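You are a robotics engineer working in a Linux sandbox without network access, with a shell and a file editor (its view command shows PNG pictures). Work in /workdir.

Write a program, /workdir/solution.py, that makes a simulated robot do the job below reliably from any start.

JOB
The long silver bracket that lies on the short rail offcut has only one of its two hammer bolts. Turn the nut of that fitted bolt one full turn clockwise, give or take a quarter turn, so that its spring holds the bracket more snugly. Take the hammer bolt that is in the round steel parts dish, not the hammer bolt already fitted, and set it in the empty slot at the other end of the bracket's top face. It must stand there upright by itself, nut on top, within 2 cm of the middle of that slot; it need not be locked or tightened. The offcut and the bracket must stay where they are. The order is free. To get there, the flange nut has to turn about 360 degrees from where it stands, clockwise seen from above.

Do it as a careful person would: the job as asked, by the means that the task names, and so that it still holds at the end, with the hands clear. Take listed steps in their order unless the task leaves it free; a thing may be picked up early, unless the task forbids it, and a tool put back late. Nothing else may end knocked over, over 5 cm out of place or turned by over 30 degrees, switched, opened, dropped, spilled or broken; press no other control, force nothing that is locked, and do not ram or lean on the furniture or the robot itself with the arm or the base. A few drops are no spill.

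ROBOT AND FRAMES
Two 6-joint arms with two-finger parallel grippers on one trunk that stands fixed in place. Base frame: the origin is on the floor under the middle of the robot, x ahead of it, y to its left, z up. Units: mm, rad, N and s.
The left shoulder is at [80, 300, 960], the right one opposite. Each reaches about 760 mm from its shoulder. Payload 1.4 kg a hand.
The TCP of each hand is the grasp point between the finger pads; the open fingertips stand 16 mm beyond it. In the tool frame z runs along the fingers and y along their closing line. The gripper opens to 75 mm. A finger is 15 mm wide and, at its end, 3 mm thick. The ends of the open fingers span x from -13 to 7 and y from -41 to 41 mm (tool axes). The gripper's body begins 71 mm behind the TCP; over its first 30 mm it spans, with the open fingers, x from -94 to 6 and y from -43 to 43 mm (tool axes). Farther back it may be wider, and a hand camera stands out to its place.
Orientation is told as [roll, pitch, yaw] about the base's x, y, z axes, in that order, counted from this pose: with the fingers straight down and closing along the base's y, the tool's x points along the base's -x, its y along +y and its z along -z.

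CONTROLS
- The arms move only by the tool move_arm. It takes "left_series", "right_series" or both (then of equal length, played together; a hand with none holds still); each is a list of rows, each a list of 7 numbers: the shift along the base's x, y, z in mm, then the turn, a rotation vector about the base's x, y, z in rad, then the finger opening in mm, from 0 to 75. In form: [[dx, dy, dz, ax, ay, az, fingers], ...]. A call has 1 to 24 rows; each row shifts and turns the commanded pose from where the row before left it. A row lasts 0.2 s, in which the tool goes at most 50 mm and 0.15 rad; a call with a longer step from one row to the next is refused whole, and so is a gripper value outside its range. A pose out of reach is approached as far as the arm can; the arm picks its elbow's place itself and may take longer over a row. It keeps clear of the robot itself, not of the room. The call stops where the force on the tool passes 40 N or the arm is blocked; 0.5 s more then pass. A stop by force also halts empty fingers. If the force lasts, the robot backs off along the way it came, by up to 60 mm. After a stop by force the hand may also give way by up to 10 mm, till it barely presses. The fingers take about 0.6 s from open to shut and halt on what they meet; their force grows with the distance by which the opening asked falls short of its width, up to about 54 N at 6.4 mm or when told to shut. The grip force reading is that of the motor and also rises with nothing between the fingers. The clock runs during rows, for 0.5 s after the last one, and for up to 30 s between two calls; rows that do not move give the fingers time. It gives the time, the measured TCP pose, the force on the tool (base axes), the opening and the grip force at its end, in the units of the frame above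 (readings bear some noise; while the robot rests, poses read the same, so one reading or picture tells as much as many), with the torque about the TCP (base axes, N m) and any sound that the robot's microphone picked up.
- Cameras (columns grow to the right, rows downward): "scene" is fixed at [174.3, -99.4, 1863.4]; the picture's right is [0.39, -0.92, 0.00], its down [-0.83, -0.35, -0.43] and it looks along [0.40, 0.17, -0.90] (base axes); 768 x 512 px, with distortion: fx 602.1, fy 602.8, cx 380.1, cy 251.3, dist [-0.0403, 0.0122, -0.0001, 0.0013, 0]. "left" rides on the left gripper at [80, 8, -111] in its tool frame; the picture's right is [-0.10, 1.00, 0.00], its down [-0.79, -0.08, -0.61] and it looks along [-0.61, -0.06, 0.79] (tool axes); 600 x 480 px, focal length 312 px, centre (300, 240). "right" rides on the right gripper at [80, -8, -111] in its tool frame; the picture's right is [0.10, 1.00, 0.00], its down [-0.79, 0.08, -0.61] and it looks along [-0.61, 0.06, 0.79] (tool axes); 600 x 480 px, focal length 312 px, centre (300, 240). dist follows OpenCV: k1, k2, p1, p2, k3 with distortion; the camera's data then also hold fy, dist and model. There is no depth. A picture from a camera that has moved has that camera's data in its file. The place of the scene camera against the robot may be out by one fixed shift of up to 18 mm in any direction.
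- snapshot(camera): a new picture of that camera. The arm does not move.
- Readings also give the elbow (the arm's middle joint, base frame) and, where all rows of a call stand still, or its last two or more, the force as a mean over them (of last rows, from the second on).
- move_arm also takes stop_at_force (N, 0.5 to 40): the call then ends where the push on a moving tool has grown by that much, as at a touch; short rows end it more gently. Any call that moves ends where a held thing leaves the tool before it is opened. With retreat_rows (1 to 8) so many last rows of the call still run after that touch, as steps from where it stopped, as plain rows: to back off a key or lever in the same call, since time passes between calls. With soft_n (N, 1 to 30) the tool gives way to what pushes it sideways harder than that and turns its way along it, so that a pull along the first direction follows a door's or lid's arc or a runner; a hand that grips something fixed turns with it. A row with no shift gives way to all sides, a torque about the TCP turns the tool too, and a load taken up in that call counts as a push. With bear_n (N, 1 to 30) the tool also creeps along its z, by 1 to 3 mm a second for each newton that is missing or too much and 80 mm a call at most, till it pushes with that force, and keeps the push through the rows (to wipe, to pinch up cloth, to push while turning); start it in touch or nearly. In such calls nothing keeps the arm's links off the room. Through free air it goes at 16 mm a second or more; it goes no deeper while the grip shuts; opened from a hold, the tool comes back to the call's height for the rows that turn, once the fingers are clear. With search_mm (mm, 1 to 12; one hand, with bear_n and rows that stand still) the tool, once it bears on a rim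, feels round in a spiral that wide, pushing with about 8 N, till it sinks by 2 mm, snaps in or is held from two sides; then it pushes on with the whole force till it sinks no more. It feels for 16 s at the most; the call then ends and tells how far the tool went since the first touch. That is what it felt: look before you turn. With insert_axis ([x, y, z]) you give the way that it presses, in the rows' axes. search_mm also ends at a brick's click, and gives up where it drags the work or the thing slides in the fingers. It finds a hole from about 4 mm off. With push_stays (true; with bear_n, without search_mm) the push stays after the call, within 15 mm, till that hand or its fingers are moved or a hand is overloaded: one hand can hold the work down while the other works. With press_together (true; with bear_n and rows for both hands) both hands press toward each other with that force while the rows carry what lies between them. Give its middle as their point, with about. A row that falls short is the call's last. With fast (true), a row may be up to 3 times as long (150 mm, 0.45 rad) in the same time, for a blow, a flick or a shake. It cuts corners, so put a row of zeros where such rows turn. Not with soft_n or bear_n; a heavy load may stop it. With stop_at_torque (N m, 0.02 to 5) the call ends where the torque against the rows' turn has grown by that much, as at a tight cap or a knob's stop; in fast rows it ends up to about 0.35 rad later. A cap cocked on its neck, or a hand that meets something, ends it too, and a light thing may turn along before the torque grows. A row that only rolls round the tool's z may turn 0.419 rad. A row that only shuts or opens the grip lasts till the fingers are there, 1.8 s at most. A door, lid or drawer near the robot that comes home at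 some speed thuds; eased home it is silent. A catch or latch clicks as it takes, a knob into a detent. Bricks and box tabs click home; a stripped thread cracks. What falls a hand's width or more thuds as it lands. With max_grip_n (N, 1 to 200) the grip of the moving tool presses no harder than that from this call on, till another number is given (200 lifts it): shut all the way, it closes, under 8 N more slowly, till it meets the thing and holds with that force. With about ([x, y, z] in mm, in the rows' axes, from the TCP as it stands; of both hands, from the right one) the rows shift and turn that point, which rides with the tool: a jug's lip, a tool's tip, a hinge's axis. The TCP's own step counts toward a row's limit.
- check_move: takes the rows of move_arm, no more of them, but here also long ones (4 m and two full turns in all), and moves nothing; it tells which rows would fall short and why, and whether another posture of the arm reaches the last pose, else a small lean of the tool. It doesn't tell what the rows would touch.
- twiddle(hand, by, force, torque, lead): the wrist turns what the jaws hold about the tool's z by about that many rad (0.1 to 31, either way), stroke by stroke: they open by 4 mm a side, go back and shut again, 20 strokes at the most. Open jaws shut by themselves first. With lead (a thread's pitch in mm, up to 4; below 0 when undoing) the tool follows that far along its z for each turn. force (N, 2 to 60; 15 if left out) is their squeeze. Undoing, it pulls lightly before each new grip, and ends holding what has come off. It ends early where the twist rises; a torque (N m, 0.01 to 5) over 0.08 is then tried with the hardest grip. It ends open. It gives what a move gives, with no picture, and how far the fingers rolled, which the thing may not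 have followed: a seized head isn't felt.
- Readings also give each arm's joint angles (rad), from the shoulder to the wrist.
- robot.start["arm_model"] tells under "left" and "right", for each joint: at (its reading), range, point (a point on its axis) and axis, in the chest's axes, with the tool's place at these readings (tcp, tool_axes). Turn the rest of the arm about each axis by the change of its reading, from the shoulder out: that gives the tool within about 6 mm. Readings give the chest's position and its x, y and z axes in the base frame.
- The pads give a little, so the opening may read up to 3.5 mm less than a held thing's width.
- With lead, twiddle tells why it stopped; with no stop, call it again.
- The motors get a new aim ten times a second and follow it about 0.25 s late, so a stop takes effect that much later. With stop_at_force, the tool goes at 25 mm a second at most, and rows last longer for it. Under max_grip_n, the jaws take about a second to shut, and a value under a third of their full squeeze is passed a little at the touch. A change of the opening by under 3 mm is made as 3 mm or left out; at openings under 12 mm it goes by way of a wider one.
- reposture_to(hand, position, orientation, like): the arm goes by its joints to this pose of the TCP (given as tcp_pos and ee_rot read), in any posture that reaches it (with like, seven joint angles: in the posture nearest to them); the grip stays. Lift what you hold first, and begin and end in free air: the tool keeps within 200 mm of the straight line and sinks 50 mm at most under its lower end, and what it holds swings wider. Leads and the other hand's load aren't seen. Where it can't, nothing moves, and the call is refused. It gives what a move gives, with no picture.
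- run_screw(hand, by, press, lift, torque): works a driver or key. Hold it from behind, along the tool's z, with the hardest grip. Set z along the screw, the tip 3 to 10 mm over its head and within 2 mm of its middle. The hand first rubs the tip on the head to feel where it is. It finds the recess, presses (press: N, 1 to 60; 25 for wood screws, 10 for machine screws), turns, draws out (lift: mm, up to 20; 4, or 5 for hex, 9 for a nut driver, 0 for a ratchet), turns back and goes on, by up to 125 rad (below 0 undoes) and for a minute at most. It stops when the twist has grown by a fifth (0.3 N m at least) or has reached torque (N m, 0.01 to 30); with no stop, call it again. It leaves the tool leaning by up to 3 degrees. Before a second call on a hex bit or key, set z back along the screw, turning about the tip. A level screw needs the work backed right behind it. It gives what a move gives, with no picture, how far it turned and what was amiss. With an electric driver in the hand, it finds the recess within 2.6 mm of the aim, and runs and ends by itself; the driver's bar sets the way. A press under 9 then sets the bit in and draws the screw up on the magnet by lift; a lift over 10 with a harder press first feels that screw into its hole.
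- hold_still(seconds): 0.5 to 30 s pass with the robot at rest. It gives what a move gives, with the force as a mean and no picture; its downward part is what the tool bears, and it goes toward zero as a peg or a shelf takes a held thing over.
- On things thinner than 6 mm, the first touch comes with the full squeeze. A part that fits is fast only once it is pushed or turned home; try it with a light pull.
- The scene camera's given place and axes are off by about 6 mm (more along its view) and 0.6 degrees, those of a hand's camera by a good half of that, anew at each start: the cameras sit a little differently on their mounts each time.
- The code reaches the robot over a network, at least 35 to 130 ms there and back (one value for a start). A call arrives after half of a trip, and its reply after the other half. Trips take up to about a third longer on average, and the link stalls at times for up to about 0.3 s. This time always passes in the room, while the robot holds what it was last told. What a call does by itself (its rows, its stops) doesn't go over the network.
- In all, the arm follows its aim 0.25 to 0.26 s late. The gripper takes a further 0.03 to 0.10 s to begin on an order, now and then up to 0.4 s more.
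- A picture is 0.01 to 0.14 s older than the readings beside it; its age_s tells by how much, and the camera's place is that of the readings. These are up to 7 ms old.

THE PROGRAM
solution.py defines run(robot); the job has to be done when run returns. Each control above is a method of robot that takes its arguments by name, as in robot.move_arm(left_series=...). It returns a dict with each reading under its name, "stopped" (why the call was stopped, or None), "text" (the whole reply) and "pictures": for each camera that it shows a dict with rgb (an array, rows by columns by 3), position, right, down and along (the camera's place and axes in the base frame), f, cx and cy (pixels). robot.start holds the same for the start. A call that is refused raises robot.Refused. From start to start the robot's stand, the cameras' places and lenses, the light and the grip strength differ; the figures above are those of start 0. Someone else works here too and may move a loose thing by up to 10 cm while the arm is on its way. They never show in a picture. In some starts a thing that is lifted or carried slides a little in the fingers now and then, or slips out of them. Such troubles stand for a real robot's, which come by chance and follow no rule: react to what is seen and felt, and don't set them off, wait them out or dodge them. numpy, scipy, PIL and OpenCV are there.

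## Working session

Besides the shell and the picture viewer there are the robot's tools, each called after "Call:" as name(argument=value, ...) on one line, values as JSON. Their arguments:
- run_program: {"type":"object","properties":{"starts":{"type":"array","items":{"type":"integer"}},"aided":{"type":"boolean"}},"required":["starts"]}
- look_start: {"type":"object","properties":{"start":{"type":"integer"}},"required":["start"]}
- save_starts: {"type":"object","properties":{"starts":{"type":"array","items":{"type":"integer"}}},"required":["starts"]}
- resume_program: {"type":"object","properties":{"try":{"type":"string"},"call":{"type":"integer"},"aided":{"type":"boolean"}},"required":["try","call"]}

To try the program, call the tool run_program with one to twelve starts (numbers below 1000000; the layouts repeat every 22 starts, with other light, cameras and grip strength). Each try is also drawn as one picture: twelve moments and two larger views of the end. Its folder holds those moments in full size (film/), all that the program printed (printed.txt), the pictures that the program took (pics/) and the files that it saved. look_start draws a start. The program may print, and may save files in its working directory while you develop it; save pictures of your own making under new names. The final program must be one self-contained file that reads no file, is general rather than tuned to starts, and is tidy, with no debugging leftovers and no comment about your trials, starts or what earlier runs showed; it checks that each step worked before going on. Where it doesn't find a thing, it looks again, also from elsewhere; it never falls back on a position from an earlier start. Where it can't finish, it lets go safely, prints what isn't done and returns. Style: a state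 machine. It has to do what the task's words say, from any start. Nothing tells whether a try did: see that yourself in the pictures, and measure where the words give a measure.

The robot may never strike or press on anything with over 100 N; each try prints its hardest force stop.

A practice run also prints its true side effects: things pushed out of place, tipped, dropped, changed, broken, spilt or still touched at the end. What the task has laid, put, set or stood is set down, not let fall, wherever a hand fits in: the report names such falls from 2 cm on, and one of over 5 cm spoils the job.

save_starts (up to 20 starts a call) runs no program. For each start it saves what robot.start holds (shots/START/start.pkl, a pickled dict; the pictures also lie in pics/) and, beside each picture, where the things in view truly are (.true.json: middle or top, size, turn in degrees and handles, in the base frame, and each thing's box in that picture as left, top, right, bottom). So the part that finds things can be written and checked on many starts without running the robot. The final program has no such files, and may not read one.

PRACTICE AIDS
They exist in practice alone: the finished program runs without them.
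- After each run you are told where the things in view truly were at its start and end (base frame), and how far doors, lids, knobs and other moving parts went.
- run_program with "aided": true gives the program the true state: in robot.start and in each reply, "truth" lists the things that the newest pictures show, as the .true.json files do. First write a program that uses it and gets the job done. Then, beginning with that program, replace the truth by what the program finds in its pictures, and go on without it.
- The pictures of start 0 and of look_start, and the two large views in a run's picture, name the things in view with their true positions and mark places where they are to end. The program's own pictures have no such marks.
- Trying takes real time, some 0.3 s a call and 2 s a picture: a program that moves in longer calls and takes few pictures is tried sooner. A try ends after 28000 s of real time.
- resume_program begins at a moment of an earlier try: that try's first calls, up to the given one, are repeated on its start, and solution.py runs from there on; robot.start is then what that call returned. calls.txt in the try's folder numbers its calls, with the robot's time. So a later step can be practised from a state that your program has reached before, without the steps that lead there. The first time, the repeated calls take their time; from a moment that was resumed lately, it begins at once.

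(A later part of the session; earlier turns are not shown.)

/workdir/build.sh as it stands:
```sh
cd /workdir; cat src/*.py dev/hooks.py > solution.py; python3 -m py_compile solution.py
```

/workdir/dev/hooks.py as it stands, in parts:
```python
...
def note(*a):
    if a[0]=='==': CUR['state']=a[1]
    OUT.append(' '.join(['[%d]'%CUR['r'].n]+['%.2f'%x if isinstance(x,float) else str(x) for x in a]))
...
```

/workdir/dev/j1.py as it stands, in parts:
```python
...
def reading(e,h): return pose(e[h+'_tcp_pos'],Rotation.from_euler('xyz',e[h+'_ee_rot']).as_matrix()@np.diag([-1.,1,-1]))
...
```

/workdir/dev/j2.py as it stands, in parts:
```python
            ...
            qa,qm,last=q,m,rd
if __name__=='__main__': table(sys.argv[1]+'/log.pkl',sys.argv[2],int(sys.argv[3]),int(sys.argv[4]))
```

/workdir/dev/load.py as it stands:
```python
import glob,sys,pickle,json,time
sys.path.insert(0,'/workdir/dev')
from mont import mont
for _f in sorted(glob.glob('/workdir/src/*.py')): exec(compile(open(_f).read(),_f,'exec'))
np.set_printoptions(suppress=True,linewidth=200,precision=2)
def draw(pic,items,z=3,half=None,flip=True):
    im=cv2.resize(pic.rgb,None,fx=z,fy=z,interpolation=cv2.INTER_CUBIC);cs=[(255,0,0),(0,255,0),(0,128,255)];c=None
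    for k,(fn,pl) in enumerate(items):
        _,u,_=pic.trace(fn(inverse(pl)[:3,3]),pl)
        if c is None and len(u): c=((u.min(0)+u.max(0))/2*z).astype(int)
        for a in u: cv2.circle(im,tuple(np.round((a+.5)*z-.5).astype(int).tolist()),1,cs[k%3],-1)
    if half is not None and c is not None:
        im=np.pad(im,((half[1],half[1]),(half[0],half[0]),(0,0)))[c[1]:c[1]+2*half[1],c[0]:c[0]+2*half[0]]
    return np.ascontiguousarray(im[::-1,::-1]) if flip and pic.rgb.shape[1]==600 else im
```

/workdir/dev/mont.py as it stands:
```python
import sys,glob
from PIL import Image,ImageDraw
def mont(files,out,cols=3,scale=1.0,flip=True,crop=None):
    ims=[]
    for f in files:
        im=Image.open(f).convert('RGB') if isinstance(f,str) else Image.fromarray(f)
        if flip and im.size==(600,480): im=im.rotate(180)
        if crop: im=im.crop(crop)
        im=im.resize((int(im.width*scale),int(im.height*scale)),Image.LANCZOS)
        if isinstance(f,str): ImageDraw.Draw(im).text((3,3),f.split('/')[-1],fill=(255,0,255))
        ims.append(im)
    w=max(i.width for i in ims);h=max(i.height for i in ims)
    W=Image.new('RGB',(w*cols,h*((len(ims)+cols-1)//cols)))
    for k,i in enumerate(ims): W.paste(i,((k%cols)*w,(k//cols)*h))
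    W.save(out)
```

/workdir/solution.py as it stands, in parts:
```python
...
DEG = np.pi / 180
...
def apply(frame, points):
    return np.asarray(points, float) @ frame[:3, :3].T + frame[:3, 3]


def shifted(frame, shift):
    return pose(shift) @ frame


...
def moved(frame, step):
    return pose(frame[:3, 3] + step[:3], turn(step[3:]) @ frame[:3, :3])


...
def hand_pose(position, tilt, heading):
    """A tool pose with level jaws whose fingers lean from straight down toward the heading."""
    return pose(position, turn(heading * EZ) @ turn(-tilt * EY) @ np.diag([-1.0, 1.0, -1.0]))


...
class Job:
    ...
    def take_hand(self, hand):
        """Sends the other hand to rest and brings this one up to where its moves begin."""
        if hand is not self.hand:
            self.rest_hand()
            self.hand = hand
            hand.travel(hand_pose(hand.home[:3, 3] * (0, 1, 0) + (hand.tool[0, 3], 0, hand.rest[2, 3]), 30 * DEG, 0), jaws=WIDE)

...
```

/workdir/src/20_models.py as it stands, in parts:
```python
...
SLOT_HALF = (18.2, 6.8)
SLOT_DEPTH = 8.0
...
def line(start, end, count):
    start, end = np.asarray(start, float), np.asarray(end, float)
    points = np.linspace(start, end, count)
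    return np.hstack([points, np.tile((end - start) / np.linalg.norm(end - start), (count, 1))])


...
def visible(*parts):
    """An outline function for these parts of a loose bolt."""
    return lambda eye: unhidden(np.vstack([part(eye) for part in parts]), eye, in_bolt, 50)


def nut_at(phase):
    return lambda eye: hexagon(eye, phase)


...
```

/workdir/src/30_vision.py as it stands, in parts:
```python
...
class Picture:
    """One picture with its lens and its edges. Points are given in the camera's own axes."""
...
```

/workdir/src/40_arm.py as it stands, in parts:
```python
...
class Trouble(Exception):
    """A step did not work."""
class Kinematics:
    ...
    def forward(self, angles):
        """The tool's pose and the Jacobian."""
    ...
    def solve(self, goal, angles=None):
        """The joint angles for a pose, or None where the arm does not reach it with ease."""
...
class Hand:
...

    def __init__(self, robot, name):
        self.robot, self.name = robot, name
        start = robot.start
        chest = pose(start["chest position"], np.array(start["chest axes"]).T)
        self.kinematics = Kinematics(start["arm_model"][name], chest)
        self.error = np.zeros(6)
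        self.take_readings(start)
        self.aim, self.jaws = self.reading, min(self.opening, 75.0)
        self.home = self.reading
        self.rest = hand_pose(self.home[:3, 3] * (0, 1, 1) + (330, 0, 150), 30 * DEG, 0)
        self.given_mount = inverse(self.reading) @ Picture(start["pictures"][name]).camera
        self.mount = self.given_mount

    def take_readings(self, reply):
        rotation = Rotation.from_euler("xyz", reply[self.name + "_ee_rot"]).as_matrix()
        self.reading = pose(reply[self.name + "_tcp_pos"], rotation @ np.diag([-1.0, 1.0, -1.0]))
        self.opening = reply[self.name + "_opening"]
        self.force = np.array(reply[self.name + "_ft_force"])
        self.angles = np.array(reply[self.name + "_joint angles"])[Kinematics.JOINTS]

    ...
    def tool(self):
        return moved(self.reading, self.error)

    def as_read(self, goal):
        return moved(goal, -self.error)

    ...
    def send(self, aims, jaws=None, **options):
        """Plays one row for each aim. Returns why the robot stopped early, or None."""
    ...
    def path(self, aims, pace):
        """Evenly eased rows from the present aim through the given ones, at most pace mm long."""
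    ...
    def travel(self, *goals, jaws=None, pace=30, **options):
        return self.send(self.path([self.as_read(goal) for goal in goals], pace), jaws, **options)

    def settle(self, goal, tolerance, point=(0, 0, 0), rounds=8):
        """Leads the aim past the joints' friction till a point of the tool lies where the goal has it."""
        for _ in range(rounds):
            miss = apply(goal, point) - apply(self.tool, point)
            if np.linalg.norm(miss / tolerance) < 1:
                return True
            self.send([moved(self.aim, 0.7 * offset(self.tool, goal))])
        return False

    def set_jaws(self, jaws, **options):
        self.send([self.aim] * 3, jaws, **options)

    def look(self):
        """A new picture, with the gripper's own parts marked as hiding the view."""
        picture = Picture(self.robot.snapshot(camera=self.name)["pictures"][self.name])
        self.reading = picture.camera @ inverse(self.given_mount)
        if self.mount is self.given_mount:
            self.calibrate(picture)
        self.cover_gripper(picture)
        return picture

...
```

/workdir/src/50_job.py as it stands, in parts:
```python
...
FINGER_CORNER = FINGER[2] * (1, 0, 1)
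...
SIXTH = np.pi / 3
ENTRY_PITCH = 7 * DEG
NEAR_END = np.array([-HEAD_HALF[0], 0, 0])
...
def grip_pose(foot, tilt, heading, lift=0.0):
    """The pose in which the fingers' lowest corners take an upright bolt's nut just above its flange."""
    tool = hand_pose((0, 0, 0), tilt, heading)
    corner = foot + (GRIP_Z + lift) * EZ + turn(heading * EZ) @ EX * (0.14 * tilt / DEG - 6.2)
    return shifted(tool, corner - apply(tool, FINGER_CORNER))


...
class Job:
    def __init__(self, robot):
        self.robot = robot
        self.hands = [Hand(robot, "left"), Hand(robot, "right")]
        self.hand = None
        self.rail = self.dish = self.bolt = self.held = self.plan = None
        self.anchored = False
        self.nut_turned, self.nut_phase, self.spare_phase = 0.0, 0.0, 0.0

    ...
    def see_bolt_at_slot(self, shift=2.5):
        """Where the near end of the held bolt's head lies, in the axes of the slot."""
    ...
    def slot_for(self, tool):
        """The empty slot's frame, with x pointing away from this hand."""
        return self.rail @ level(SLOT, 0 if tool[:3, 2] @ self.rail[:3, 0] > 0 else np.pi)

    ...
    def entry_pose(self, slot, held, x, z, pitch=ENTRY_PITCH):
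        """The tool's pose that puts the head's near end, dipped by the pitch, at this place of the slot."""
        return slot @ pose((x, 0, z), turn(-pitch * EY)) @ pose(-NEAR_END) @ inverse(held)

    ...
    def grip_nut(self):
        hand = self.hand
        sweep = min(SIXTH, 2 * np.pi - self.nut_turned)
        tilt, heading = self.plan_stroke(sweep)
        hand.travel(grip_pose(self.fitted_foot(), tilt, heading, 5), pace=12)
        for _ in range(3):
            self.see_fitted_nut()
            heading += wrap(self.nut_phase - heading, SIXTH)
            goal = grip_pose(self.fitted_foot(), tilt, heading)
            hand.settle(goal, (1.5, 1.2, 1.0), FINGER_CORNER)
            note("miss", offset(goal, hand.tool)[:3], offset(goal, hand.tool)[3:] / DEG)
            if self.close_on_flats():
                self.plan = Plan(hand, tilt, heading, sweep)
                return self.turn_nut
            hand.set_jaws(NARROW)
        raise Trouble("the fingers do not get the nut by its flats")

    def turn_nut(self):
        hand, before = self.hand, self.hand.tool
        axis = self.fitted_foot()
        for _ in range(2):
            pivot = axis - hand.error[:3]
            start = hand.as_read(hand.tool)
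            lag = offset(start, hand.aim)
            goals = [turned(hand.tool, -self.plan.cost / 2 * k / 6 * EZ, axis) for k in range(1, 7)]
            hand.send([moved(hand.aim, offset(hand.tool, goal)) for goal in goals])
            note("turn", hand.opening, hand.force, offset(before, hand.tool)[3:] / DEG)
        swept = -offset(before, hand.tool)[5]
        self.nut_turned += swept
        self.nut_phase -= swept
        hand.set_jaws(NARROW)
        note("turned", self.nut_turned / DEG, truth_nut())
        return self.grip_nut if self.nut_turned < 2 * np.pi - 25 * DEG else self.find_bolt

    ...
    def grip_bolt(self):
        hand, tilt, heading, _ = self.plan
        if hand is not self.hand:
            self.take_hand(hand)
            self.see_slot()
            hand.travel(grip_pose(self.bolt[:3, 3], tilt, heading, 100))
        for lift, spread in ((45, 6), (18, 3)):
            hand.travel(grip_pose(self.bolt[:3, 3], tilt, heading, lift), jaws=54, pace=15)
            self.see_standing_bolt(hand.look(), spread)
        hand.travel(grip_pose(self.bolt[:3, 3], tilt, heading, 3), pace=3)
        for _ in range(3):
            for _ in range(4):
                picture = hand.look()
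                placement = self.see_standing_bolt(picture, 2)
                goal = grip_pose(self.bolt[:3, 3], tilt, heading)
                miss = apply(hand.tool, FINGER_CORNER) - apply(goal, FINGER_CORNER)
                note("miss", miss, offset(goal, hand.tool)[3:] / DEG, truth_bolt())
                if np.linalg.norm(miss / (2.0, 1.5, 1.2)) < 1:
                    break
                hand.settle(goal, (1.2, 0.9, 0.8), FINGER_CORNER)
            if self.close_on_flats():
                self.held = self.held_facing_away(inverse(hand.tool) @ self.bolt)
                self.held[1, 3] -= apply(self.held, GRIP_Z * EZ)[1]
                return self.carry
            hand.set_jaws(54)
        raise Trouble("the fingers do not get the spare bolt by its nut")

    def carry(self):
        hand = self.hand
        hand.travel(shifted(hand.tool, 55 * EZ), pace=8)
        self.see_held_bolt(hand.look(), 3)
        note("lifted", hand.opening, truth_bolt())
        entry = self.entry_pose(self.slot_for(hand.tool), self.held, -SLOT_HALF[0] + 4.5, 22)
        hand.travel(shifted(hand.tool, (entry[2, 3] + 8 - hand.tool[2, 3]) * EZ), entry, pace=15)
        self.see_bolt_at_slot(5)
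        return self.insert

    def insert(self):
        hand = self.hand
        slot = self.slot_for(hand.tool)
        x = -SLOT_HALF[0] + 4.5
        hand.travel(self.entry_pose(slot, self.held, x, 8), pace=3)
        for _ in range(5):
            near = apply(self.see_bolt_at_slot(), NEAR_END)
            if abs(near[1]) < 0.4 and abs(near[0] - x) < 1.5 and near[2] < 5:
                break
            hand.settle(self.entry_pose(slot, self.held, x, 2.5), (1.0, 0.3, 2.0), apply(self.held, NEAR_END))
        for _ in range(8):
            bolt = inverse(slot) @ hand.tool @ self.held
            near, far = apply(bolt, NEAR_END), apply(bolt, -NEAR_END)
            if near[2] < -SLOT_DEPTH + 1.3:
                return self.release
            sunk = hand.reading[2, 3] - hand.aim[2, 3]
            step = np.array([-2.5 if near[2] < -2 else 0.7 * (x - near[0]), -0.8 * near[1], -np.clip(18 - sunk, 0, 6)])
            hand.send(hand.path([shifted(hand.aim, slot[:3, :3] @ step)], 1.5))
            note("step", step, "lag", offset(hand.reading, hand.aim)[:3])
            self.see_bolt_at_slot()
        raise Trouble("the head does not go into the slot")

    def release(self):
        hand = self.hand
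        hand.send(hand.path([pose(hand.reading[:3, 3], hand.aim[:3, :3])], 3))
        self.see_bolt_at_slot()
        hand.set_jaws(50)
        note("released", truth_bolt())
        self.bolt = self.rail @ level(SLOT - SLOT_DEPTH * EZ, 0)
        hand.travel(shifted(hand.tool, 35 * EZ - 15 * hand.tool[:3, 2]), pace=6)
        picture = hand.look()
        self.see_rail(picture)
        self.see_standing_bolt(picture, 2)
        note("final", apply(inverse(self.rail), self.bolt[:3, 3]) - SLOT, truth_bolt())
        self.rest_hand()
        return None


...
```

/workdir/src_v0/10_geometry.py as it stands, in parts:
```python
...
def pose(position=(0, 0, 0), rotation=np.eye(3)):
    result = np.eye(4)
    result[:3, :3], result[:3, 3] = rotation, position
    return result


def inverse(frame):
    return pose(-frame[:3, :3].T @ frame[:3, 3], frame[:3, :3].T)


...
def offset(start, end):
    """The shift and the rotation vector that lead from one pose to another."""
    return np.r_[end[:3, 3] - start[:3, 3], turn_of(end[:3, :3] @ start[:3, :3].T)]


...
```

```bash
cd /workdir; cat > dev/j3.py <<'E'
from load import *
out=pickle.load(open(sorted(glob.glob('runs/*/out.pkl'))[-1],'rb'))
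W=np.full((10*110,1600,3),255,np.uint8);q0=out[0][1];T0=out[0][4]
for j in range(10):
    y0=j*110+55;cv2.line(W,(0,y0),(1600,y0),(200,200,200))
    for idx,c in((0,(0,0,255)),(1,(255,0,0))):
        if j<5: v=np.array([(o[1+idx][j]-q0[j])*1000*(.7 if j else 3) for o in out])
        else: v=np.array([offset(T0,o[4-idx])[j-5]*(4 if j<8 else 1500) for o in out])
        if idx==0: m=(v.max()+v.min())/2
        cv2.polylines(W,[np.c_[10+9*np.arange(len(v)),y0-v+m].astype(np.int32)],False,c,1,cv2.LINE_AA)
mont([W],'v/a.png',1)
for i in list(range(16,40))+list(range(60,80)): o=out[i];print(i,np.round((o[2]-q0)*1e3),offset(T0,o[4])[:3],offset(T0,o[3])*[1,1,1,1e3,1e3,1e3])
E
python3 dev/j3.py
```

```text
16 [  2.  -2. -11.   7.   0.  -0.] [0. 4. 0.] [-0.8   0.65  4.9   4.21 -4.6   2.06]
17 [  3.  -2. -11.   7.   2.   2.] [0.   4.25 0.  ] [-1.2   1.15  4.9   3.61 -4.74  1.27]
18 [  3.  -2. -11.   7.   2.   2.] [0.  4.5 0. ] [-1.2   1.15  4.9   3.61 -4.74  1.27]
19 [  3.  -2. -11.   7.   2.   2.] [0.   4.75 0.  ] [-1.2   1.15  4.8   3.61 -4.74  1.27]
20 [  3.   1. -14.   7.   2.   2.] [0. 5. 0.] [-0.7   1.75  3.6   3.01 -4.88  2.48]
21 [  3.   1. -14.   7.   2.   2.] [0.   5.25 0.  ] [-0.7   1.75  3.6   3.01 -4.88  2.48]
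22 [  3.   1. -14.   7.   2.   2.] [0.  5.5 0. ] [-0.7   1.75  3.6   3.01 -4.88  2.48]
23 [  3.  10. -30.  14.   2.   2.] [0.   5.75 0.  ] [-0.1   2.55  4.2   3.46 -6.83  0.48]
24 [  3.   8. -30.  14.   2.   2.] [0. 6. 0.] [-0.1   2.45  4.4   3.46 -6.83  0.48]
25 [  5.  10. -34.  16.   4.   2.] [0.   6.25 0.  ] [-0.4   2.95  4.3   3.01 -4.88  0.48]
26 [  5.  10. -34.  16.   4.   2.] [0.  6.5 0. ] [-0.4   3.05  4.3   3.01 -4.88  0.48]
27 [  5.  22. -56.  28.   4.   2.] [0.   6.75 0.  ] [ 0.3   4.15  5.2   3.23 -5.85  0.48]
28 [  5.  21. -55.  27.   4.   2.] [0. 7. 0.] [ 0.3   4.25  5.5   3.23 -5.85  0.48]
29 [  7.  21. -56.  28.   4.   2.] [0.   7.25 0.  ] [ 0.2   4.25  5.5   3.23 -5.85  0.48]
30 [  7.  21. -56.  28.   4.   2.] [0.  7.5 0. ] [ 0.2   4.35  5.5   3.23 -5.85  0.48]
31 [  7.  22. -56.  28.   5.   3.] [0.   7.75 0.  ] [ 0.1   5.05  4.7   3.23 -5.85  0.48]
32 [  7.  22. -56.  28.   5.   3.] [0. 8. 0.] [ 0.1   5.15  4.7   3.23 -5.85  0.48]
33 [ 10.  22. -56.  28.   7.   5.] [0.   8.25 0.  ] [-0.7   5.75  5.1   3.23 -5.85  0.48]
34 [ 10.  24. -56.  28.   7.   5.] [0.  8.5 0. ] [-0.8   5.75  4.9   3.24 -5.85  2.48]
35 [  9.  27. -63.  30.   7.   5.] [0.   8.75 0.  ] [ 0.    6.15  4.8   3.23 -5.85  0.48]
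36 [ 10.  27. -63.  30.   7.   5.] [0. 9. 0.] [-0.1   6.35  4.8   3.23 -5.85  0.48]
37 [ 10.  27. -63.  30.   7.   5.] [0.   9.25 0.  ] [-0.1   6.35  4.8   3.23 -5.85  0.48]
38 [ 10.  27. -65.  30.   7.   5.] [0.  9.5 0. ] [-0.1   6.35  4.8   3.23 -5.85  0.48]
39 [ 10.  27. -63.  30.   7.   5.] [0.   9.75 0.  ] [-0.2   6.25  4.6   3.24 -5.85  2.48]
60 [ 12.  27. -49.  21.   7.   5.] [-2.75 12.25  0.  ] [-1.1   7.55  0.3  -0.87 -1.67  3.53]
61 [ 12.  27. -49.  21.   7.   5.] [-3.   12.25  0.  ] [-1.1   7.55  0.3  -0.87 -1.67  3.53]
62 [ 14.  27. -49.  23.   7.   7.] [-3.25 12.25  0.  ] [-1.9   8.35  0.4  -0.87 -1.67  3.53]
63 [ 14.  27. -44.  20.   7.   7.] [-3.5  12.25  0.  ] [-1.9   8.45 -0.7  -1.1  -0.7   5.53]
64 [ 14.  27. -44.  20.   7.   7.] [-3.75 12.25  0.  ] [-1.9   8.45 -0.9  -1.1  -0.7   5.53]
65 [ 14.  27. -44.  20.   7.   7.] [-4.   12.25  0.  ] [-1.9   8.45 -0.9  -1.1  -0.7   5.53]
66 [ 14.  27. -44.  20.   7.   7.] [-4.25 12.25  0.  ] [-2.    8.45 -0.9  -1.1  -0.7   5.53]
67 [ 14.  27. -44.  20.   7.   7.] [-4.5  12.25  0.  ] [-2.    8.55 -0.9  -1.1  -0.7   5.53]
68 [ 16.  27. -44.  20.   7.   7.] [-4.75 12.25  0.  ] [-2.    8.55 -0.9  -1.1  -0.7   5.53]
69 [ 17.  27. -46.  21.   9.   7.] [-5.   12.25  0.  ] [-2.6   9.35 -1.2  -1.1  -0.7   5.53]
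70 [ 17.  27. -44.  20.   9.   9.] [-5.25 12.25  0.  ] [-2.8   9.45 -0.8  -1.1  -0.7   5.53]
71 [ 17.  27. -44.  20.   9.   9.] [-5.5  12.25  0.  ] [-2.9   9.35 -1.2  -1.1  -0.7   5.53]
72 [ 17.  27. -37.  20.   9.   9.] [-5.75 12.25  0.  ] [-3.9   8.85 -3.7  -6.93  5.11  5.03]
73 [ 17.  27. -37.  20.   9.   9.] [-6.   12.25  0.  ] [-3.9   8.85 -3.8  -6.93  5.11  5.03]
74 [ 17.  27. -35.  20.   9.   9.] [-6.25 12.25  0.  ] [-4.    8.85 -3.8  -6.93  5.11  5.03]
75 [ 17.  27. -35.  20.   9.   9.] [-6.5  12.25  0.  ] [-4.    8.85 -3.8  -6.93  5.11  5.03]
76 [ 19.  26. -27.  16.  11.   9.] [-6.75 12.25  0.  ] [-4.7   9.25 -6.4  -9.69  8.55  5.69]
77 [ 19.  26. -25.  16.  11.   9.] [-7.   12.25  0.  ] [ -5.1    9.05  -6.9  -11.37  10.21   4.13]
78 [ 19.  26. -25.  16.  11.   9.] [-7.25 12.25  0.  ] [ -5.2    8.95  -6.9  -11.37  10.21   4.13]
79 [ 19.  26. -23.  16.   9.   9.] [-7.5  12.25  0.  ] [ -5.1    8.85  -6.9  -11.37  10.21   4.13]
```

View /workdir/v/a.png

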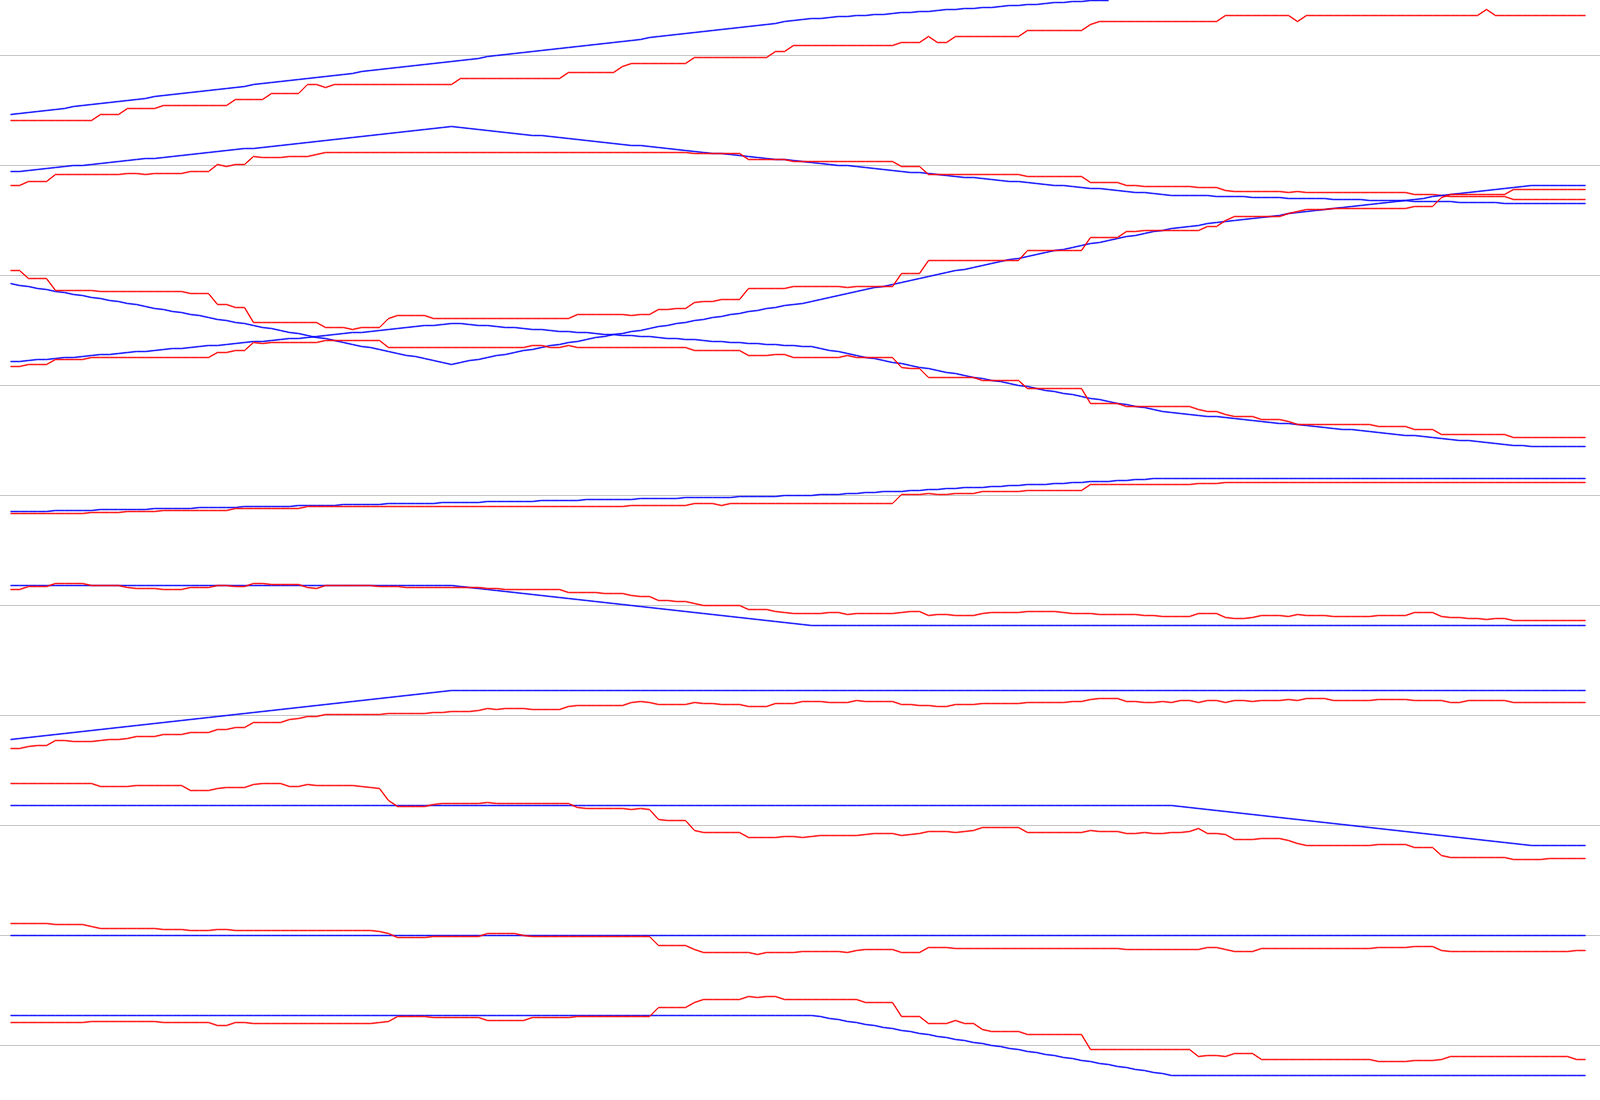

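```bash
cd /workdir; python3 - <<'E'
s=open('src/40_arm.py').read()
a=s.index('    def settle(');b=s.index('    def set_jaws(')
s=s[:a]+'''    def creep(self, goal, pace=3.0, learning=0.5):
        """A short, slow move in which each joint is led by as much as its friction holds it back."""
        start, end = self.reading, self.as_read(goal)
        step = offset(start, end)
        jacobian = self.kinematics.forward(self.angles)[1]
        way = np.clip(np.linalg.solve(jacobian, step) / 0.003, -1, 1)
        shares = np.array([1 - way, 1 + way]) / 2
        lead = jacobian @ (shares * self.leads).sum(axis=0)
        count = int(max(np.linalg.norm(step[:3]), 150 * np.linalg.norm(step[3:])) / pace) + 1
        first = self.path([moved(start, lead)], 30)
        stopped = self.send(first + [moved(moved(start, step * k / count), lead) for k in range(1, count + 1)])
        self.leads += learning * shares * np.clip(np.linalg.solve(jacobian, offset(self.reading, end)), -0.015, 0.015)
        return stopped

    def settle(self, goal, tolerance, point=(0, 0, 0), rounds=8):
        """Creeps till a point of the tool lies where the goal has it."""
        for _ in range(rounds):
            if np.linalg.norm((apply(goal, point) - apply(self.tool, point)) / tolerance) < 1:
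                return True
            self.creep(goal)
        return False

'''+s[b:]
s=s.replace('''        self.error = np.zeros(6)
''','''        self.error = np.zeros(6)
        self.leads = np.outer([-1, 1], self.FRICTION)
''')
s=s.replace('''    def __init__(self, robot, name):
        self.robot, self.name''','''    FRICTION = np.array([3, 14, 4, 4, 5, 3]) / 1000

    def __init__(self, robot, name):
        self.robot, self.name''')
open('src/40_arm.py','w').write(s)
E
cat > dev/e5.py <<'E'


def _run(robot):
    job=Job(robot);rs=np.random.default_rng(1);out=[]
    for h,T in ((job.hands[1],hand_pose([520,60,1020],52*DEG,13*DEG)),(job.hands[0],hand_pose([530,160,1030],38*DEG,30*DEG))):
        job.take_hand(h);h.travel(shifted(T,[0,0,20]))
        for i in range(24):
            g=shifted(T,rs.uniform(-1,1,3)*[3,3,6]);r=[]
            for k in range(3):
                h.creep(g);r.append(offset(g,h.tool)*[1,1,1,57,57,57])
            note(h.name,*[x[:3].round(1) for x in r],r[-1][3:].round(1),(h.leads*1e3).round().ravel());out.append(r)
        o=np.array(out[-24:]);note('rms',np.sqrt((o**2).mean(0)))
        h.travel(h.rest);job.hand=None
E
cat src/*.py dev/hooks.py dev/e5.py > solution.py
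```

```text
(no output)
```

Call:
run_program(starts=[2], aided=true)

```text
start 2: the program ran to its end; ended at 181 s after 150 calls; force stops 0; side effects: none; picture: runs/013_start2/film.png
truly, at the start (base frame, mm): flange nut middle [535.0, 162.0, 976.0], turned to 0.0 degrees (shut 0.0, open 1438.0); hammer bolt middle [560.0, -120.0, 890.0], turned 180.0 degrees; long bracket middle [519.0, 112.0, 916.0], turned 90.0 degrees; sprung washer middle [560.0, -120.0, 878.0], slid to -0.0 (shut 0.0, open 18.0); flange nut middle [560.0, -120.0, 904.0], turned to 0.0 degrees (shut 0.0, open 1438.0); steel parts dish middle [560.0, -120.0, 871.0], turned 180.0 degrees; rail offcut middle [535.0, 162.0, 900.0], turned 90.0 degrees; hammer bolt middle [535.0, 162.0, 962.0], turned -180.0 degrees; sprung washer middle [535.0, 162.0, 961.0], slid to 11.0 (shut 0.0, open 18.0); ring spanner middle [747.0, 254.0, 854.0], turned -168.0 degrees
truly, at the end (base frame, mm): flange nut middle [535.0, 162.0, 976.0], turned to 0.0 degrees (shut 0.0, open 1438.0); hammer bolt middle [560.0, -120.0, 890.0], turned 180.0 degrees; long bracket middle [519.0, 112.0, 916.0], turned 90.0 degrees; sprung washer middle [535.0, 162.0, 961.0], slid to 11.0 (shut 0.0, open 18.0); hammer bolt middle [535.0, 162.0, 962.0], turned -180.0 degrees; rail offcut middle [535.0, 162.0, 900.0], turned 90.0 degrees; flange nut middle [560.0, -120.0, 904.0], turned to 0.0 degrees (shut 0.0, open 1438.0); sprung washer middle [560.0, -120.0, 878.0], slid to -0.0 (shut 0.0, open 18.0); steel parts dish middle [560.0, -120.0, 871.0], turned 180.0 degrees
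truly, parts that move: flange nut turns from 0 (shut) to 1438 (open) degrees: 0 at the start, 0 to 0 on the way, 0 at the end; sprung washer slides from 0 (shut) to 18 (open) mm: -0 at the start, -0 to 11 on the way, -0 at the end; flange nut turns from 0 (shut) to 1438 (open) degrees: 0 at the start, 0 to 0 on the way, 0 at the end
```

```bash
cd /workdir; cat $(ls -d runs/* | tail -1)/notes.txt
```

```text
[5] right [ 0.2 -2.1  5.5] [0.1 0.3 2.2] [ 0.5 -1.2 -0.5] [-0.3 -0.2 -0.2] [ -3.  -9. -10.  -1.  -5.  -3.   5.  18.   4.   7.   6.   7.]
[8] right [-0.5 -0.1  2.5] [-0.5  0.5  1.8] [-0.2 -0.1  0.7] [-0.1  0.1  0.2] [-4. -8. -7. -6. -7.  0.  6. 19.  8.  4.  8.  5.]
[11] right [-0.7  0.2  0.9] [ 0.2 -1.2  0.2] [ 0.2  0.3 -4.6] [-0.   0.2  0.1] [-4. -9. -4. -1. -5.  0.  6. 18.  3. -1.  6.  4.]
[14] right [-0.2  1.1 -4.2] [-0.1 -1.2 -2.4] [-1.4  0.1 -0.9] [-0.3  0.3  0.2] [ -4. -18.  -4. -11.  -4.   1.   4.  18.  11.  -4.   7.   6.]
[17] right [ 0.3 -1.1 -4.2] [-1.1  0.9  0.9] [ 0.4  1.1 -1.1] [ 0.2 -0.  -0.1] [ -3. -17.  -5.  -7.  -4.   0.   3.  16.   6.  -2.   6.   5.]
[20] right [0.8 0.9 1. ] [ 0.2  0.5 -2. ] [-0. -0. -3.] [-0.2  0.2 -0. ] [ -3. -18. -10.  -5.  -5.  -1.   3.  15.   4.   6.   6.   5.]
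[23] right [-0.2  0.2  0.3] [ 0.2 -0.3 -0.1] [-0.3 -0.1 -1. ] [0.1 0.2 0.3] [ -3. -17. -13.  -5.  -3.  -0.   3.  16.   2.   8.   5.   5.]
[26] right [-0.3  0.3 -1.3] [ 0.1 -0.8  0.9] [-0.2 -1.   0.7] [-0.1  0.1 -0.1] [ -3. -15. -10.  -3.  -4.  -0.   3.  15.   0.   3.   4.   5.]
[29] right [ 0.7 -0.5  0.7] [0.3 1.2 0.3] [-0.3  0.4  1.1] [-0.  -0.1  0. ] [ -3. -15.  -6.  -1.  -7.   0.   2.  14.  -1.   3.   4.   5.]
[32] right [-0.1 -1.2  3.4] [-0.7  0.4  0.8] [-0.4 -0.4  0.7] [-0.   0.  -0.1] [ -3. -13.  -6.  -8.  -8.  -1.   2.  14.   7.   0.   3.   4.]
[35] right [0.2 0.9 0.2] [-0.4  0.3 -0.4] [-0.7  0.4 -1.7] [-0.1  0.2  0.2] [ -4. -13.  -9.  -6.  -9.  -2.   1.  14.   6.   2.   3.   5.]
[38] right [-0.4 -0.5  0.1] [1.2 1.1 0.1] [1.6 0.6 2. ] [ 0.2 -0.2  0.1] [ -4. -16.  -8.  -8.  -9.  -1.   2.  12.  13.   3.   5.   6.]
[41] right [ 1.3 -0.4 -1.5] [ 0.5 -0.9 -0.9] [-0.1 -1.1 -2.6] [-0.2  0.3 -0. ] [ -4. -18. -10.  -7.  -9.  -1.   4.  12.  12.   4.   4.   6.]
[44] right [-0.2 -0.3 -0.3] [-0.2 -0.4 -0.2] [ 0.1 -0.5 -0.5] [ 0.1 -0.2 -0. ] [ -3. -18. -33.  -7.  -9.  -0.   4.  23.  12.  24.   5.   8.]
[47] right [0.2 1.2 0.9] [-1.3  0.2 -0.1] [1.1 0.6 3.1] [ 0.2 -0.3 -0.3] [ -4. -15. -18.  -5.  -6.  -0.   4.  15.   7.  12.   4.   7.]
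[50] right [0.5 0.6 1.7] [-0.6 -0.3 -2. ] [ 0.6 -1.1  4.9] [ 0.2 -0.  -0.3] [ -3. -14. -12.  -2.  -5.  -0.   5.  14.   5.   6.   4.   5.]
[53] right [-1.  -0.7 -0.4] [0.5 0.6 0. ] [1.6 0.9 5. ] [ 0.5 -0.6  0.1] [ -3. -13. -10.  -1.  -5.   0.   5.  15.   3.   9.   5.   7.]
[56] right [-1.1 -0.9 -5.6] [-0.2  1.7  2.7] [ 0.7  0.1 -2.6] [ 0. -0.  0.] [ -3. -11. -14.   2.  -6.  -3.   4.  13.  -2.  11.   5.   7.]
[59] right [-0.2  0.9 -2.3] [-0.7 -2.3 -0.4] [-0.4 -0.3 -0.4] [-0.1 -0.   0. ] [ -3. -14. -18.   1.  -6.  -3.   4.  15.   4.   5.   6.   8.]
[62] right [1.5 0.8 3. ] [ 0.2 -0.6 -0.2] [-0.1 -0.7 -2.8] [-0.2  0.3 -0. ] [ -2. -16. -12.   0.  -6.  -2.   5.  13.   3.   4.   6.   9.]
[65] right [1.7 1.  1.6] [-0.3 -0.1  1.7] [1.1 0.2 2.7] [ 0.3 -0.2  0. ] [ -2. -19. -10.  -4.  -6.  -3.   5.  14.   7.   5.   6.   9.]
[68] right [-0.5 -0.9 -0.6] [ 0.4 -0.4 -0.9] [0.9 0.2 2.7] [ 0.3 -0.2  0. ] [ -1. -18. -12.  -3.  -6.  -0.   5.  15.   7.   7.   5.   8.]
[71] right [-0.1  2.2  8.3] [-1.6 -0.4 -3.1] [-0.7 -0.8 -1.7] [-0.4  0.3 -0.1] [ -3. -12. -16.  -3.  -8.  -1.   4.  15.   3.  11.   3.   8.]
[74] right [-0.9 -0.2 -3.7] [-1.7  0.7 -3. ] [0.6 0.5 3.8] [ 0.1 -0.2 -0. ] [ -3. -10. -14.   2.  -5.   0.   4.  15.  -4.   7.   5.   7.]
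[74] rms [[0.73 0.96 3.06 0.3  0.32 0.16]
 [0.72 0.87 1.5  0.21 0.21 0.14]
 [0.76 0.64 2.54 0.22 0.22 0.14]]
[80] left [-0.6  0.4  1.1] [-0.5  0.2 -1. ] [-0.3  0.1  0.5] [0.  0.2 0. ] [ -3. -12.  -1.  -5.  -5.  -3.   3.  13.   1.   2.   5.   3.]
[83] left [ 1.4 -0.5 -0.6] [-0.2  0.2 -0.7] [ 0.6 -0.3 -0.9] [-0.1  0.1 -0.1] [ -3. -16.  -0.  -4.  -4.  -2.   4.  12.   5.   1.   8.   4.]
[86] left [-1.4 -0.3 -0.5] [-0.5 -0.9  0.4] [ 0.6  0.4 -2.1] [-0.   0.   0.2] [ -4. -17.   3.  -7.  -5.  -5.   4.  11.   2.   1.   8.   4.]
[89] left [ 0.5 -0.8  3.4] [0.5 0.7 0.5] [-2.5  0.9 -1.8] [ 0.2  0.5 -0. ] [ -4. -15.  -4.  -6.  -5.  -6.   3.  14.   3.   1.   7.   4.]
[92] left [ 0.7  0.5 -2.9] [ 0.8  1.1 -1.5] [-0.8 -0.3  3.3] [-0.2 -0.2 -0.2] [ -3. -13.  -2.  -5.  -4.  -5.   5.  10.   3.  -0.   8.   8.]
[95] left [-0.4  1.3  0.8] [-0.7  0.   0.1] [1.7 0.2 0.9] [-0.2 -0.3  0.1] [ -2. -13.  -1.  -7.  -5.  -6.   5.  10.   5.  -0.   7.   7.]
[98] left [-0.6 -0.3 -0.3] [-0.   1.2 -0.3] [-0.4 -0.5 -1.3] [-0.1  0.1 -0.1] [ -2. -13. -16.  -7.  -4.  -5.   5.  17.   5.   9.   9.   7.]
[101] left [ 0.5 -0.6 -0.3] [-1.3  1.  -0.9] [ 1.5 -1.6  4.5] [-0.3 -0.7 -0. ] [ -1. -14.  -9.  -9.  -3.  -4.   4.  17.   5.   8.   6.   5.]
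[104] left [ 0.4 -1.2  0.7] [ 0.6 -1.   0.7] [-0.1 -0.6 -0.1] [0.1 0.1 0. ] [ -5. -15.  -1.  -9.  -6.  -5.   3.  13.   7.   2.   5.   4.]
[107] left [-0.9  0.1 -2.5] [ 0.1 -1.9  0. ] [-0.5  0.5  0.4] [-0.  0.  0.] [ -5. -15.   1. -10.  -4.  -6.   3.   9.   9.  -2.   5.   5.]
[110] left [-1.1  0.2 -0.7] [ 0.1  0.3 -0.9] [-0.  -0.6  0.8] [-0.  -0.1 -0.1] [ -5. -15.  -5. -10.  -3.  -6.   3.  11.   9.   0.   6.   5.]
[113] left [-0.1  0.1  0.5] [ 0.4  0.7 -1.6] [ 1.1 -0.9 -0.5] [-0.1 -0.  -0.2] [ -5. -10.  -9.  -3.  -2.  -5.   4.  11.   2.   6.   8.   4.]
[116] left [0.1 0.9 1.7] [ 1.  -0.3  0.8] [ 0.   0.8 -2.7] [0.3 0.4 0.1] [ -4. -13.  -7.  -7.  -2.  -5.   5.   9.   8.   4.   5.   3.]
[119] left [-1.4  0.4 -5.7] [1.4 0.2 2.9] [ 0.6  0.3 -0.2] [ 0.  -0.3 -0. ] [ -4. -15.  -1.  -2.  -3.  -4.   5.  10.  -0.   1.   5.   5.]
[122] left [-1.7  1.2 -2.1] [ 0.  -0.5  0.7] [-0.5  1.3 -2.3] [0.1 0.3 0.1] [ -3. -15. -10.  -2.  -4.  -4.   5.  12.  -2.   3.   5.   5.]
[125] left [0.7 1.3 2.7] [ 0.6 -1.5  2.8] [0.4 0.5 1.2] [ 0.1 -0.1 -0. ] [ -1. -11.  -3.   0.  -3.  -2.   4.   9.  -1.  -2.   5.   6.]
[128] left [-0.6 -0.6 -0.3] [-0.3 -0.1 -0.5] [ 1.2 -1.2 -0.2] [-0.  -0.3 -0. ] [ -3. -11. -15.   0.  -4.  -3.   3.  14.  -1.   9.   5.   6.]
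[131] left [ 0.3 -0.1  2.1] [-0.5  1.  -0.5] [-0.6 -0.7 -0. ] [-0.1  0.2  0.2] [ -2. -12. -10.  -3.  -4.  -2.   4.  12.   1.   4.   6.   5.]
[134] left [0.3 0.9 0.5] [-0.5 -0.5 -0.5] [0.  1.2 1.5] [0.2 0.  0.2] [ -2.  -8. -10.   2.  -5.  -1.   4.  13.  -4.   3.   5.   6.]
[137] left [ 0.9 -0.6 -0. ] [ 0.3 -0.3  2.5] [-0.1 -0.3  1.7] [-0.3 -0.1 -0.1] [ -3. -13.  -4.  -6.  -7.  -3.   3.   9.   5.  -0.   6.   6.]
[140] left [ 0.1 -1.3  0.3] [ 0.1 -0.6 -0.4] [-0.6 -0.4 -1.2] [ 0.   0.  -0.1] [ -5. -12.  -2.  -4.  -8.  -8.   3.   8.   1.  -1.   5.   6.]
[143] left [-0.1 -1.6  0.3] [0.5 0.9 0.1] [0.4 0.2 1.4] [-0.1 -0.   0. ] [ -5. -14.  -0.  -8.  -7.  -7.   3.   7.   7.  -2.   7.   4.]
[146] left [ 0.8 -0.9 -0.6] [ 0.9 -0.5 -0.9] [ 0.8  0.3 -0. ] [-0.1 -0.1 -0. ] [ -4. -21.  -0.  -9.  -6.  -7.   3.   7.  15.  -1.   7.   5.]
[149] left [ 0.5  1.4 -1.1] [-0.2 -0.6 -1.5] [-0.1  0.4 -0.8] [-0.1  0.1  0.2] [ -4. -20.  -6.  -9.  -6.  -8.   4.   7.  15.   3.   8.   6.]
[149] rms [[0.8  0.87 1.86 0.18 0.34 0.13]
 [0.62 0.82 1.24 0.12 0.19 0.13]
 [0.87 0.72 1.67 0.14 0.25 0.1 ]]
```

```bash
cd /workdir; cat > dev/show.py <<'E'
from load import *
def note(*a): pass
_C={}
def log(run):
    if run not in _C:
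        _C.clear();_C[run]=pickle.load(open(glob.glob('/workdir/runs/%03d_*/log.pkl'%int(run))[0],'rb'))['log']
    return _C[run]
def shot(run,n):
    L=log(run);e=L[n-1];nx=L[min(n,len(L)-1)];nm=list(e['pics'])[0];p=Picture(e['pics'][nm])
    if nm=='scene': return p,p.camera,nx['job'],None,e
    h=nx['hands'][nm];tool=moved(p.camera@inverse(h['given']),h['error'])
    return p,tool@h['mount'],nx['job'],h,e
def render(run,n,z=2,what='rbhd'):
    p,cam,j,h,e=shot(run,n);it=[];c=inverse(cam)
    if 'r' in what: it.append((rail_outline,c@j['rail']))
    full=visible(round_parts,nut_at(j['spare_phase']),hammer_head)
    if e['state'] in('carry','insert','release','align','lower') and 'held' in j and h: it.append((full,inverse(h['mount'])@j['held']))
    elif 'bolt' in j: it.append((full,c@j['bolt']))
    if 'd' in what: it.append((dish_outline,c@j['dish']))
    im=draw(p,it,z=z);cv2.putText(im,'%s:%d'%(run,n),(10,im.shape[0]-10),0,.7,(255,0,255),2);return im
if __name__=='__main__':
    z=float(sys.argv[1]);top=int(sys.argv[2]);ims=[render(*(lambda a:(a[0],int(a[1])))(a.split(':')),z=z)[int(top*z):] for a in sys.argv[3:]]
    mont([np.ascontiguousarray(i) for i in ims],'/workdir/v/a.png',max(1,min(len(ims),int(1850//ims[0].shape[1]))),flip=False)
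E
python3 dev/show.py 2 220 10:111 10:120 10:145
```

```text
(no output)
```

View /workdir/v/a.png

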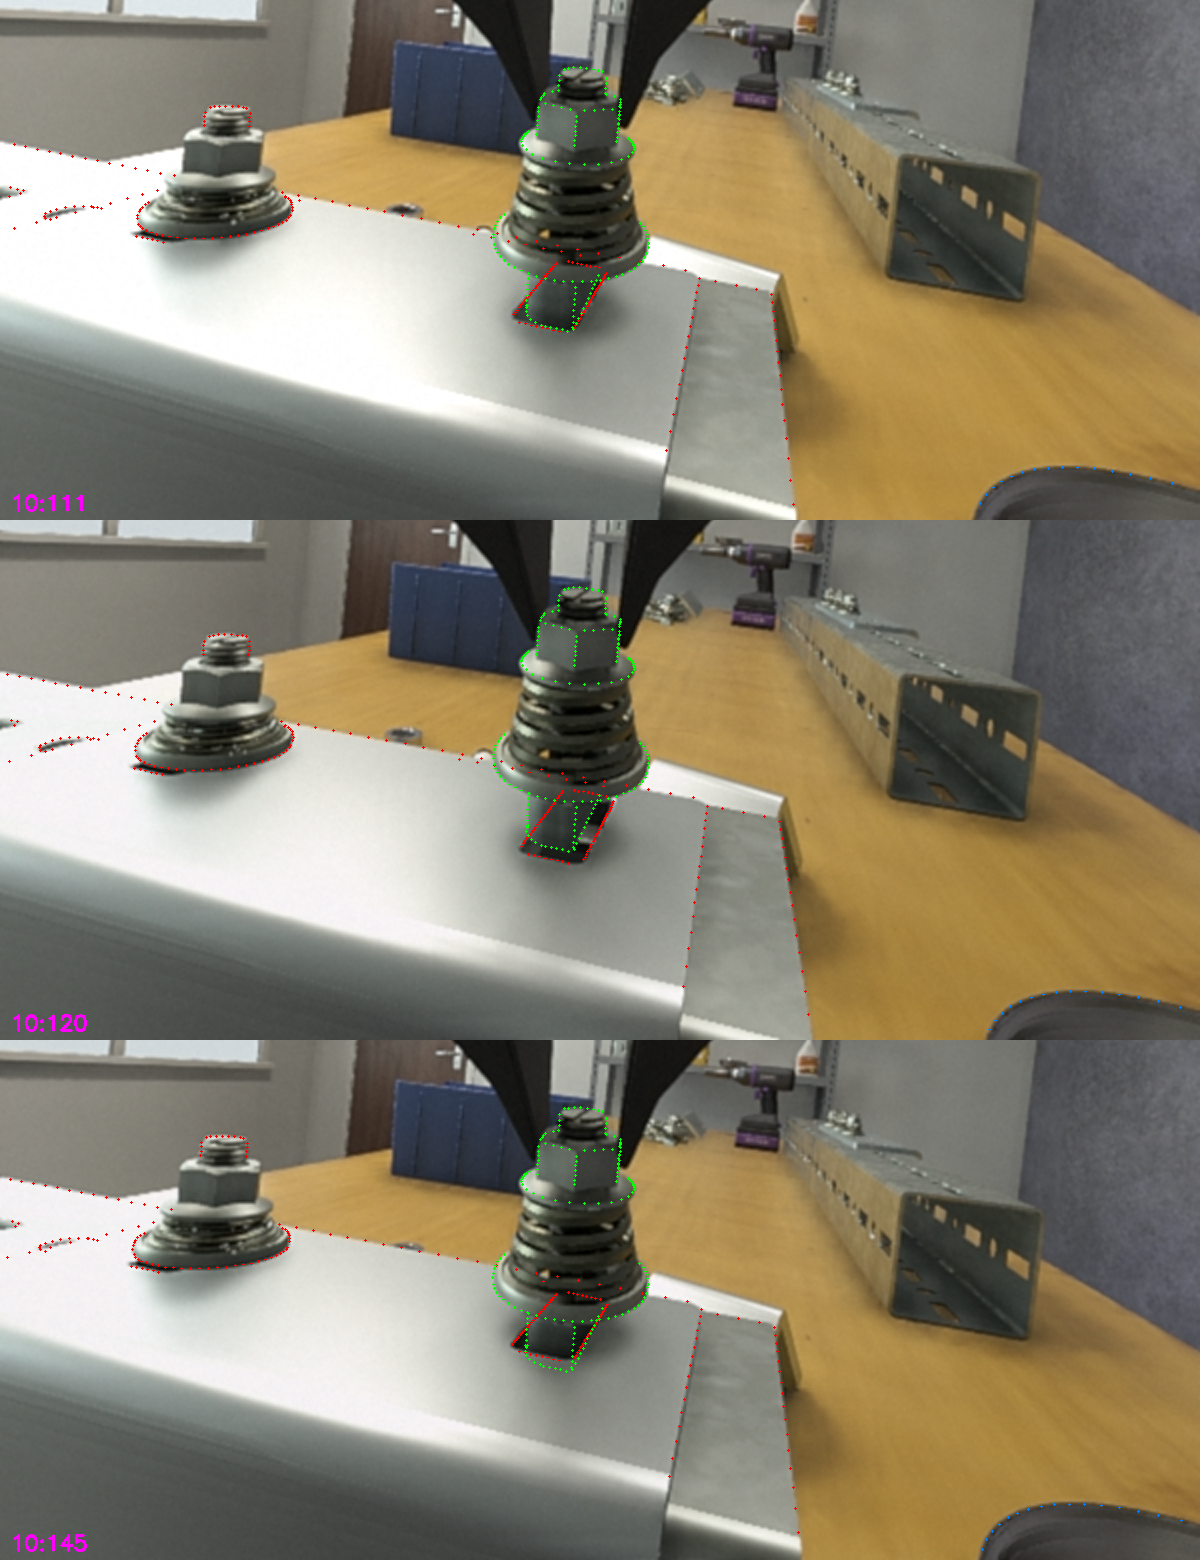

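```bash
cd /workdir; python3 - <<'E'
s=open('src/40_arm.py').read()
s=s.replace('np.array([3, 14, 4, 4, 5, 3]) / 1000','np.array([3.5, 14, 6, 4, 6, 4]) / 1000').replace('learning=0.5','learning=0.2')
s=s.replace('''        stopped = self.send(first + [moved(moved(start, step * k / count), lead) for k in range(1, count + 1)])
''','''        stopped = self.send(first + [moved(moved(start, step * min(k / count, 1)), lead) for k in range(1, count + 2)])
''')
s=s.replace('''        picture = Picture(self.robot.snapshot(camera=self.name)["pictures"][self.name])
        self.reading = picture.camera @ inverse(self.given_mount)
''','''        for _ in range(4):
            before = self.reading
            self.take_readings(self.robot.hold_still(seconds=0.5))
            if np.linalg.norm(offset(before, self.reading)[:3]) < 0.5:
                break
        picture = Picture(self.robot.snapshot(camera=self.name)["pictures"][self.name])
''')
open('src/40_arm.py','w').write(s)
s=open('src/50_job.py').read()
a=s.index('    def insert(');b=s.index('    def release(')
s=s[:a]+'''    def insert(self):
        hand = self.hand
        slot = self.slot_for(hand.tool)
        hand.creep(self.entry_pose(slot, self.held, -SLOT_HALF[0] + 1.8, 7))
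        for _ in range(12):
            bolt = self.see_bolt_at_slot()
            near, far = apply(bolt, NEAR_END), apply(bolt, -NEAR_END)
            if near[2] < -SLOT_DEPTH + 1.5 and far[2] < -2:
                return self.release
            x, z = (-SLOT_HALF[0] + 0.3, near[2] + 1.5) if near[2] < -1.5 else (-SLOT_HALF[0] + 1.8, 3.0)
            hand.settle(self.entry_pose(slot, self.held, x, z), (1.2, 0.8, 2.5), apply(self.held, NEAR_END), 3)
            note("hover", apply(inverse(slot) @ hand.tool @ self.held, NEAR_END))
            hand.creep(self.entry_pose(slot, self.held, x, -SLOT_DEPTH - 4), pace=2, learning=0)
        raise Trouble("the head does not go into the slot")

'''+s[b:]
s=s.replace('''        hand.send(hand.path([pose(hand.reading[:3, 3], hand.aim[:3, :3])], 3))
''','''        hand.creep(hand.tool, learning=0)
''')
s=s.replace('ENTRY_PITCH = 7 * DEG','ENTRY_PITCH = 5 * DEG').replace('-SLOT_HALF[0] + 4.5, 22)','-SLOT_HALF[0] + 1.8, 24)')
s=s.replace('''        hand.travel(grip_pose(self.bolt[:3, 3], tilt, heading, 3), pace=3)
''','''        hand.creep(grip_pose(self.bolt[:3, 3], tilt, heading, 1))
''')
s=s.replace('hand.settle(goal, (1.5, 1.2, 1.0), FINGER_CORNER)','hand.settle(goal, (2.0, 1.5, 1.3), FINGER_CORNER)').replace('hand.settle(goal, (1.2, 0.9, 0.8), FINGER_CORNER)','hand.settle(goal, (1.8, 1.3, 1.1), FINGER_CORNER)').replace('miss / (2.0, 1.5, 1.2)','miss / (2.4, 1.8, 1.5)')
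s=s.replace('''            pivot = axis - hand.error[:3]
            start = hand.as_read(hand.tool)
            lag = offset(start, hand.aim)
''','')
open('src/50_job.py','w').write(s)
E
sh build.sh
```

```text
(no output)
```

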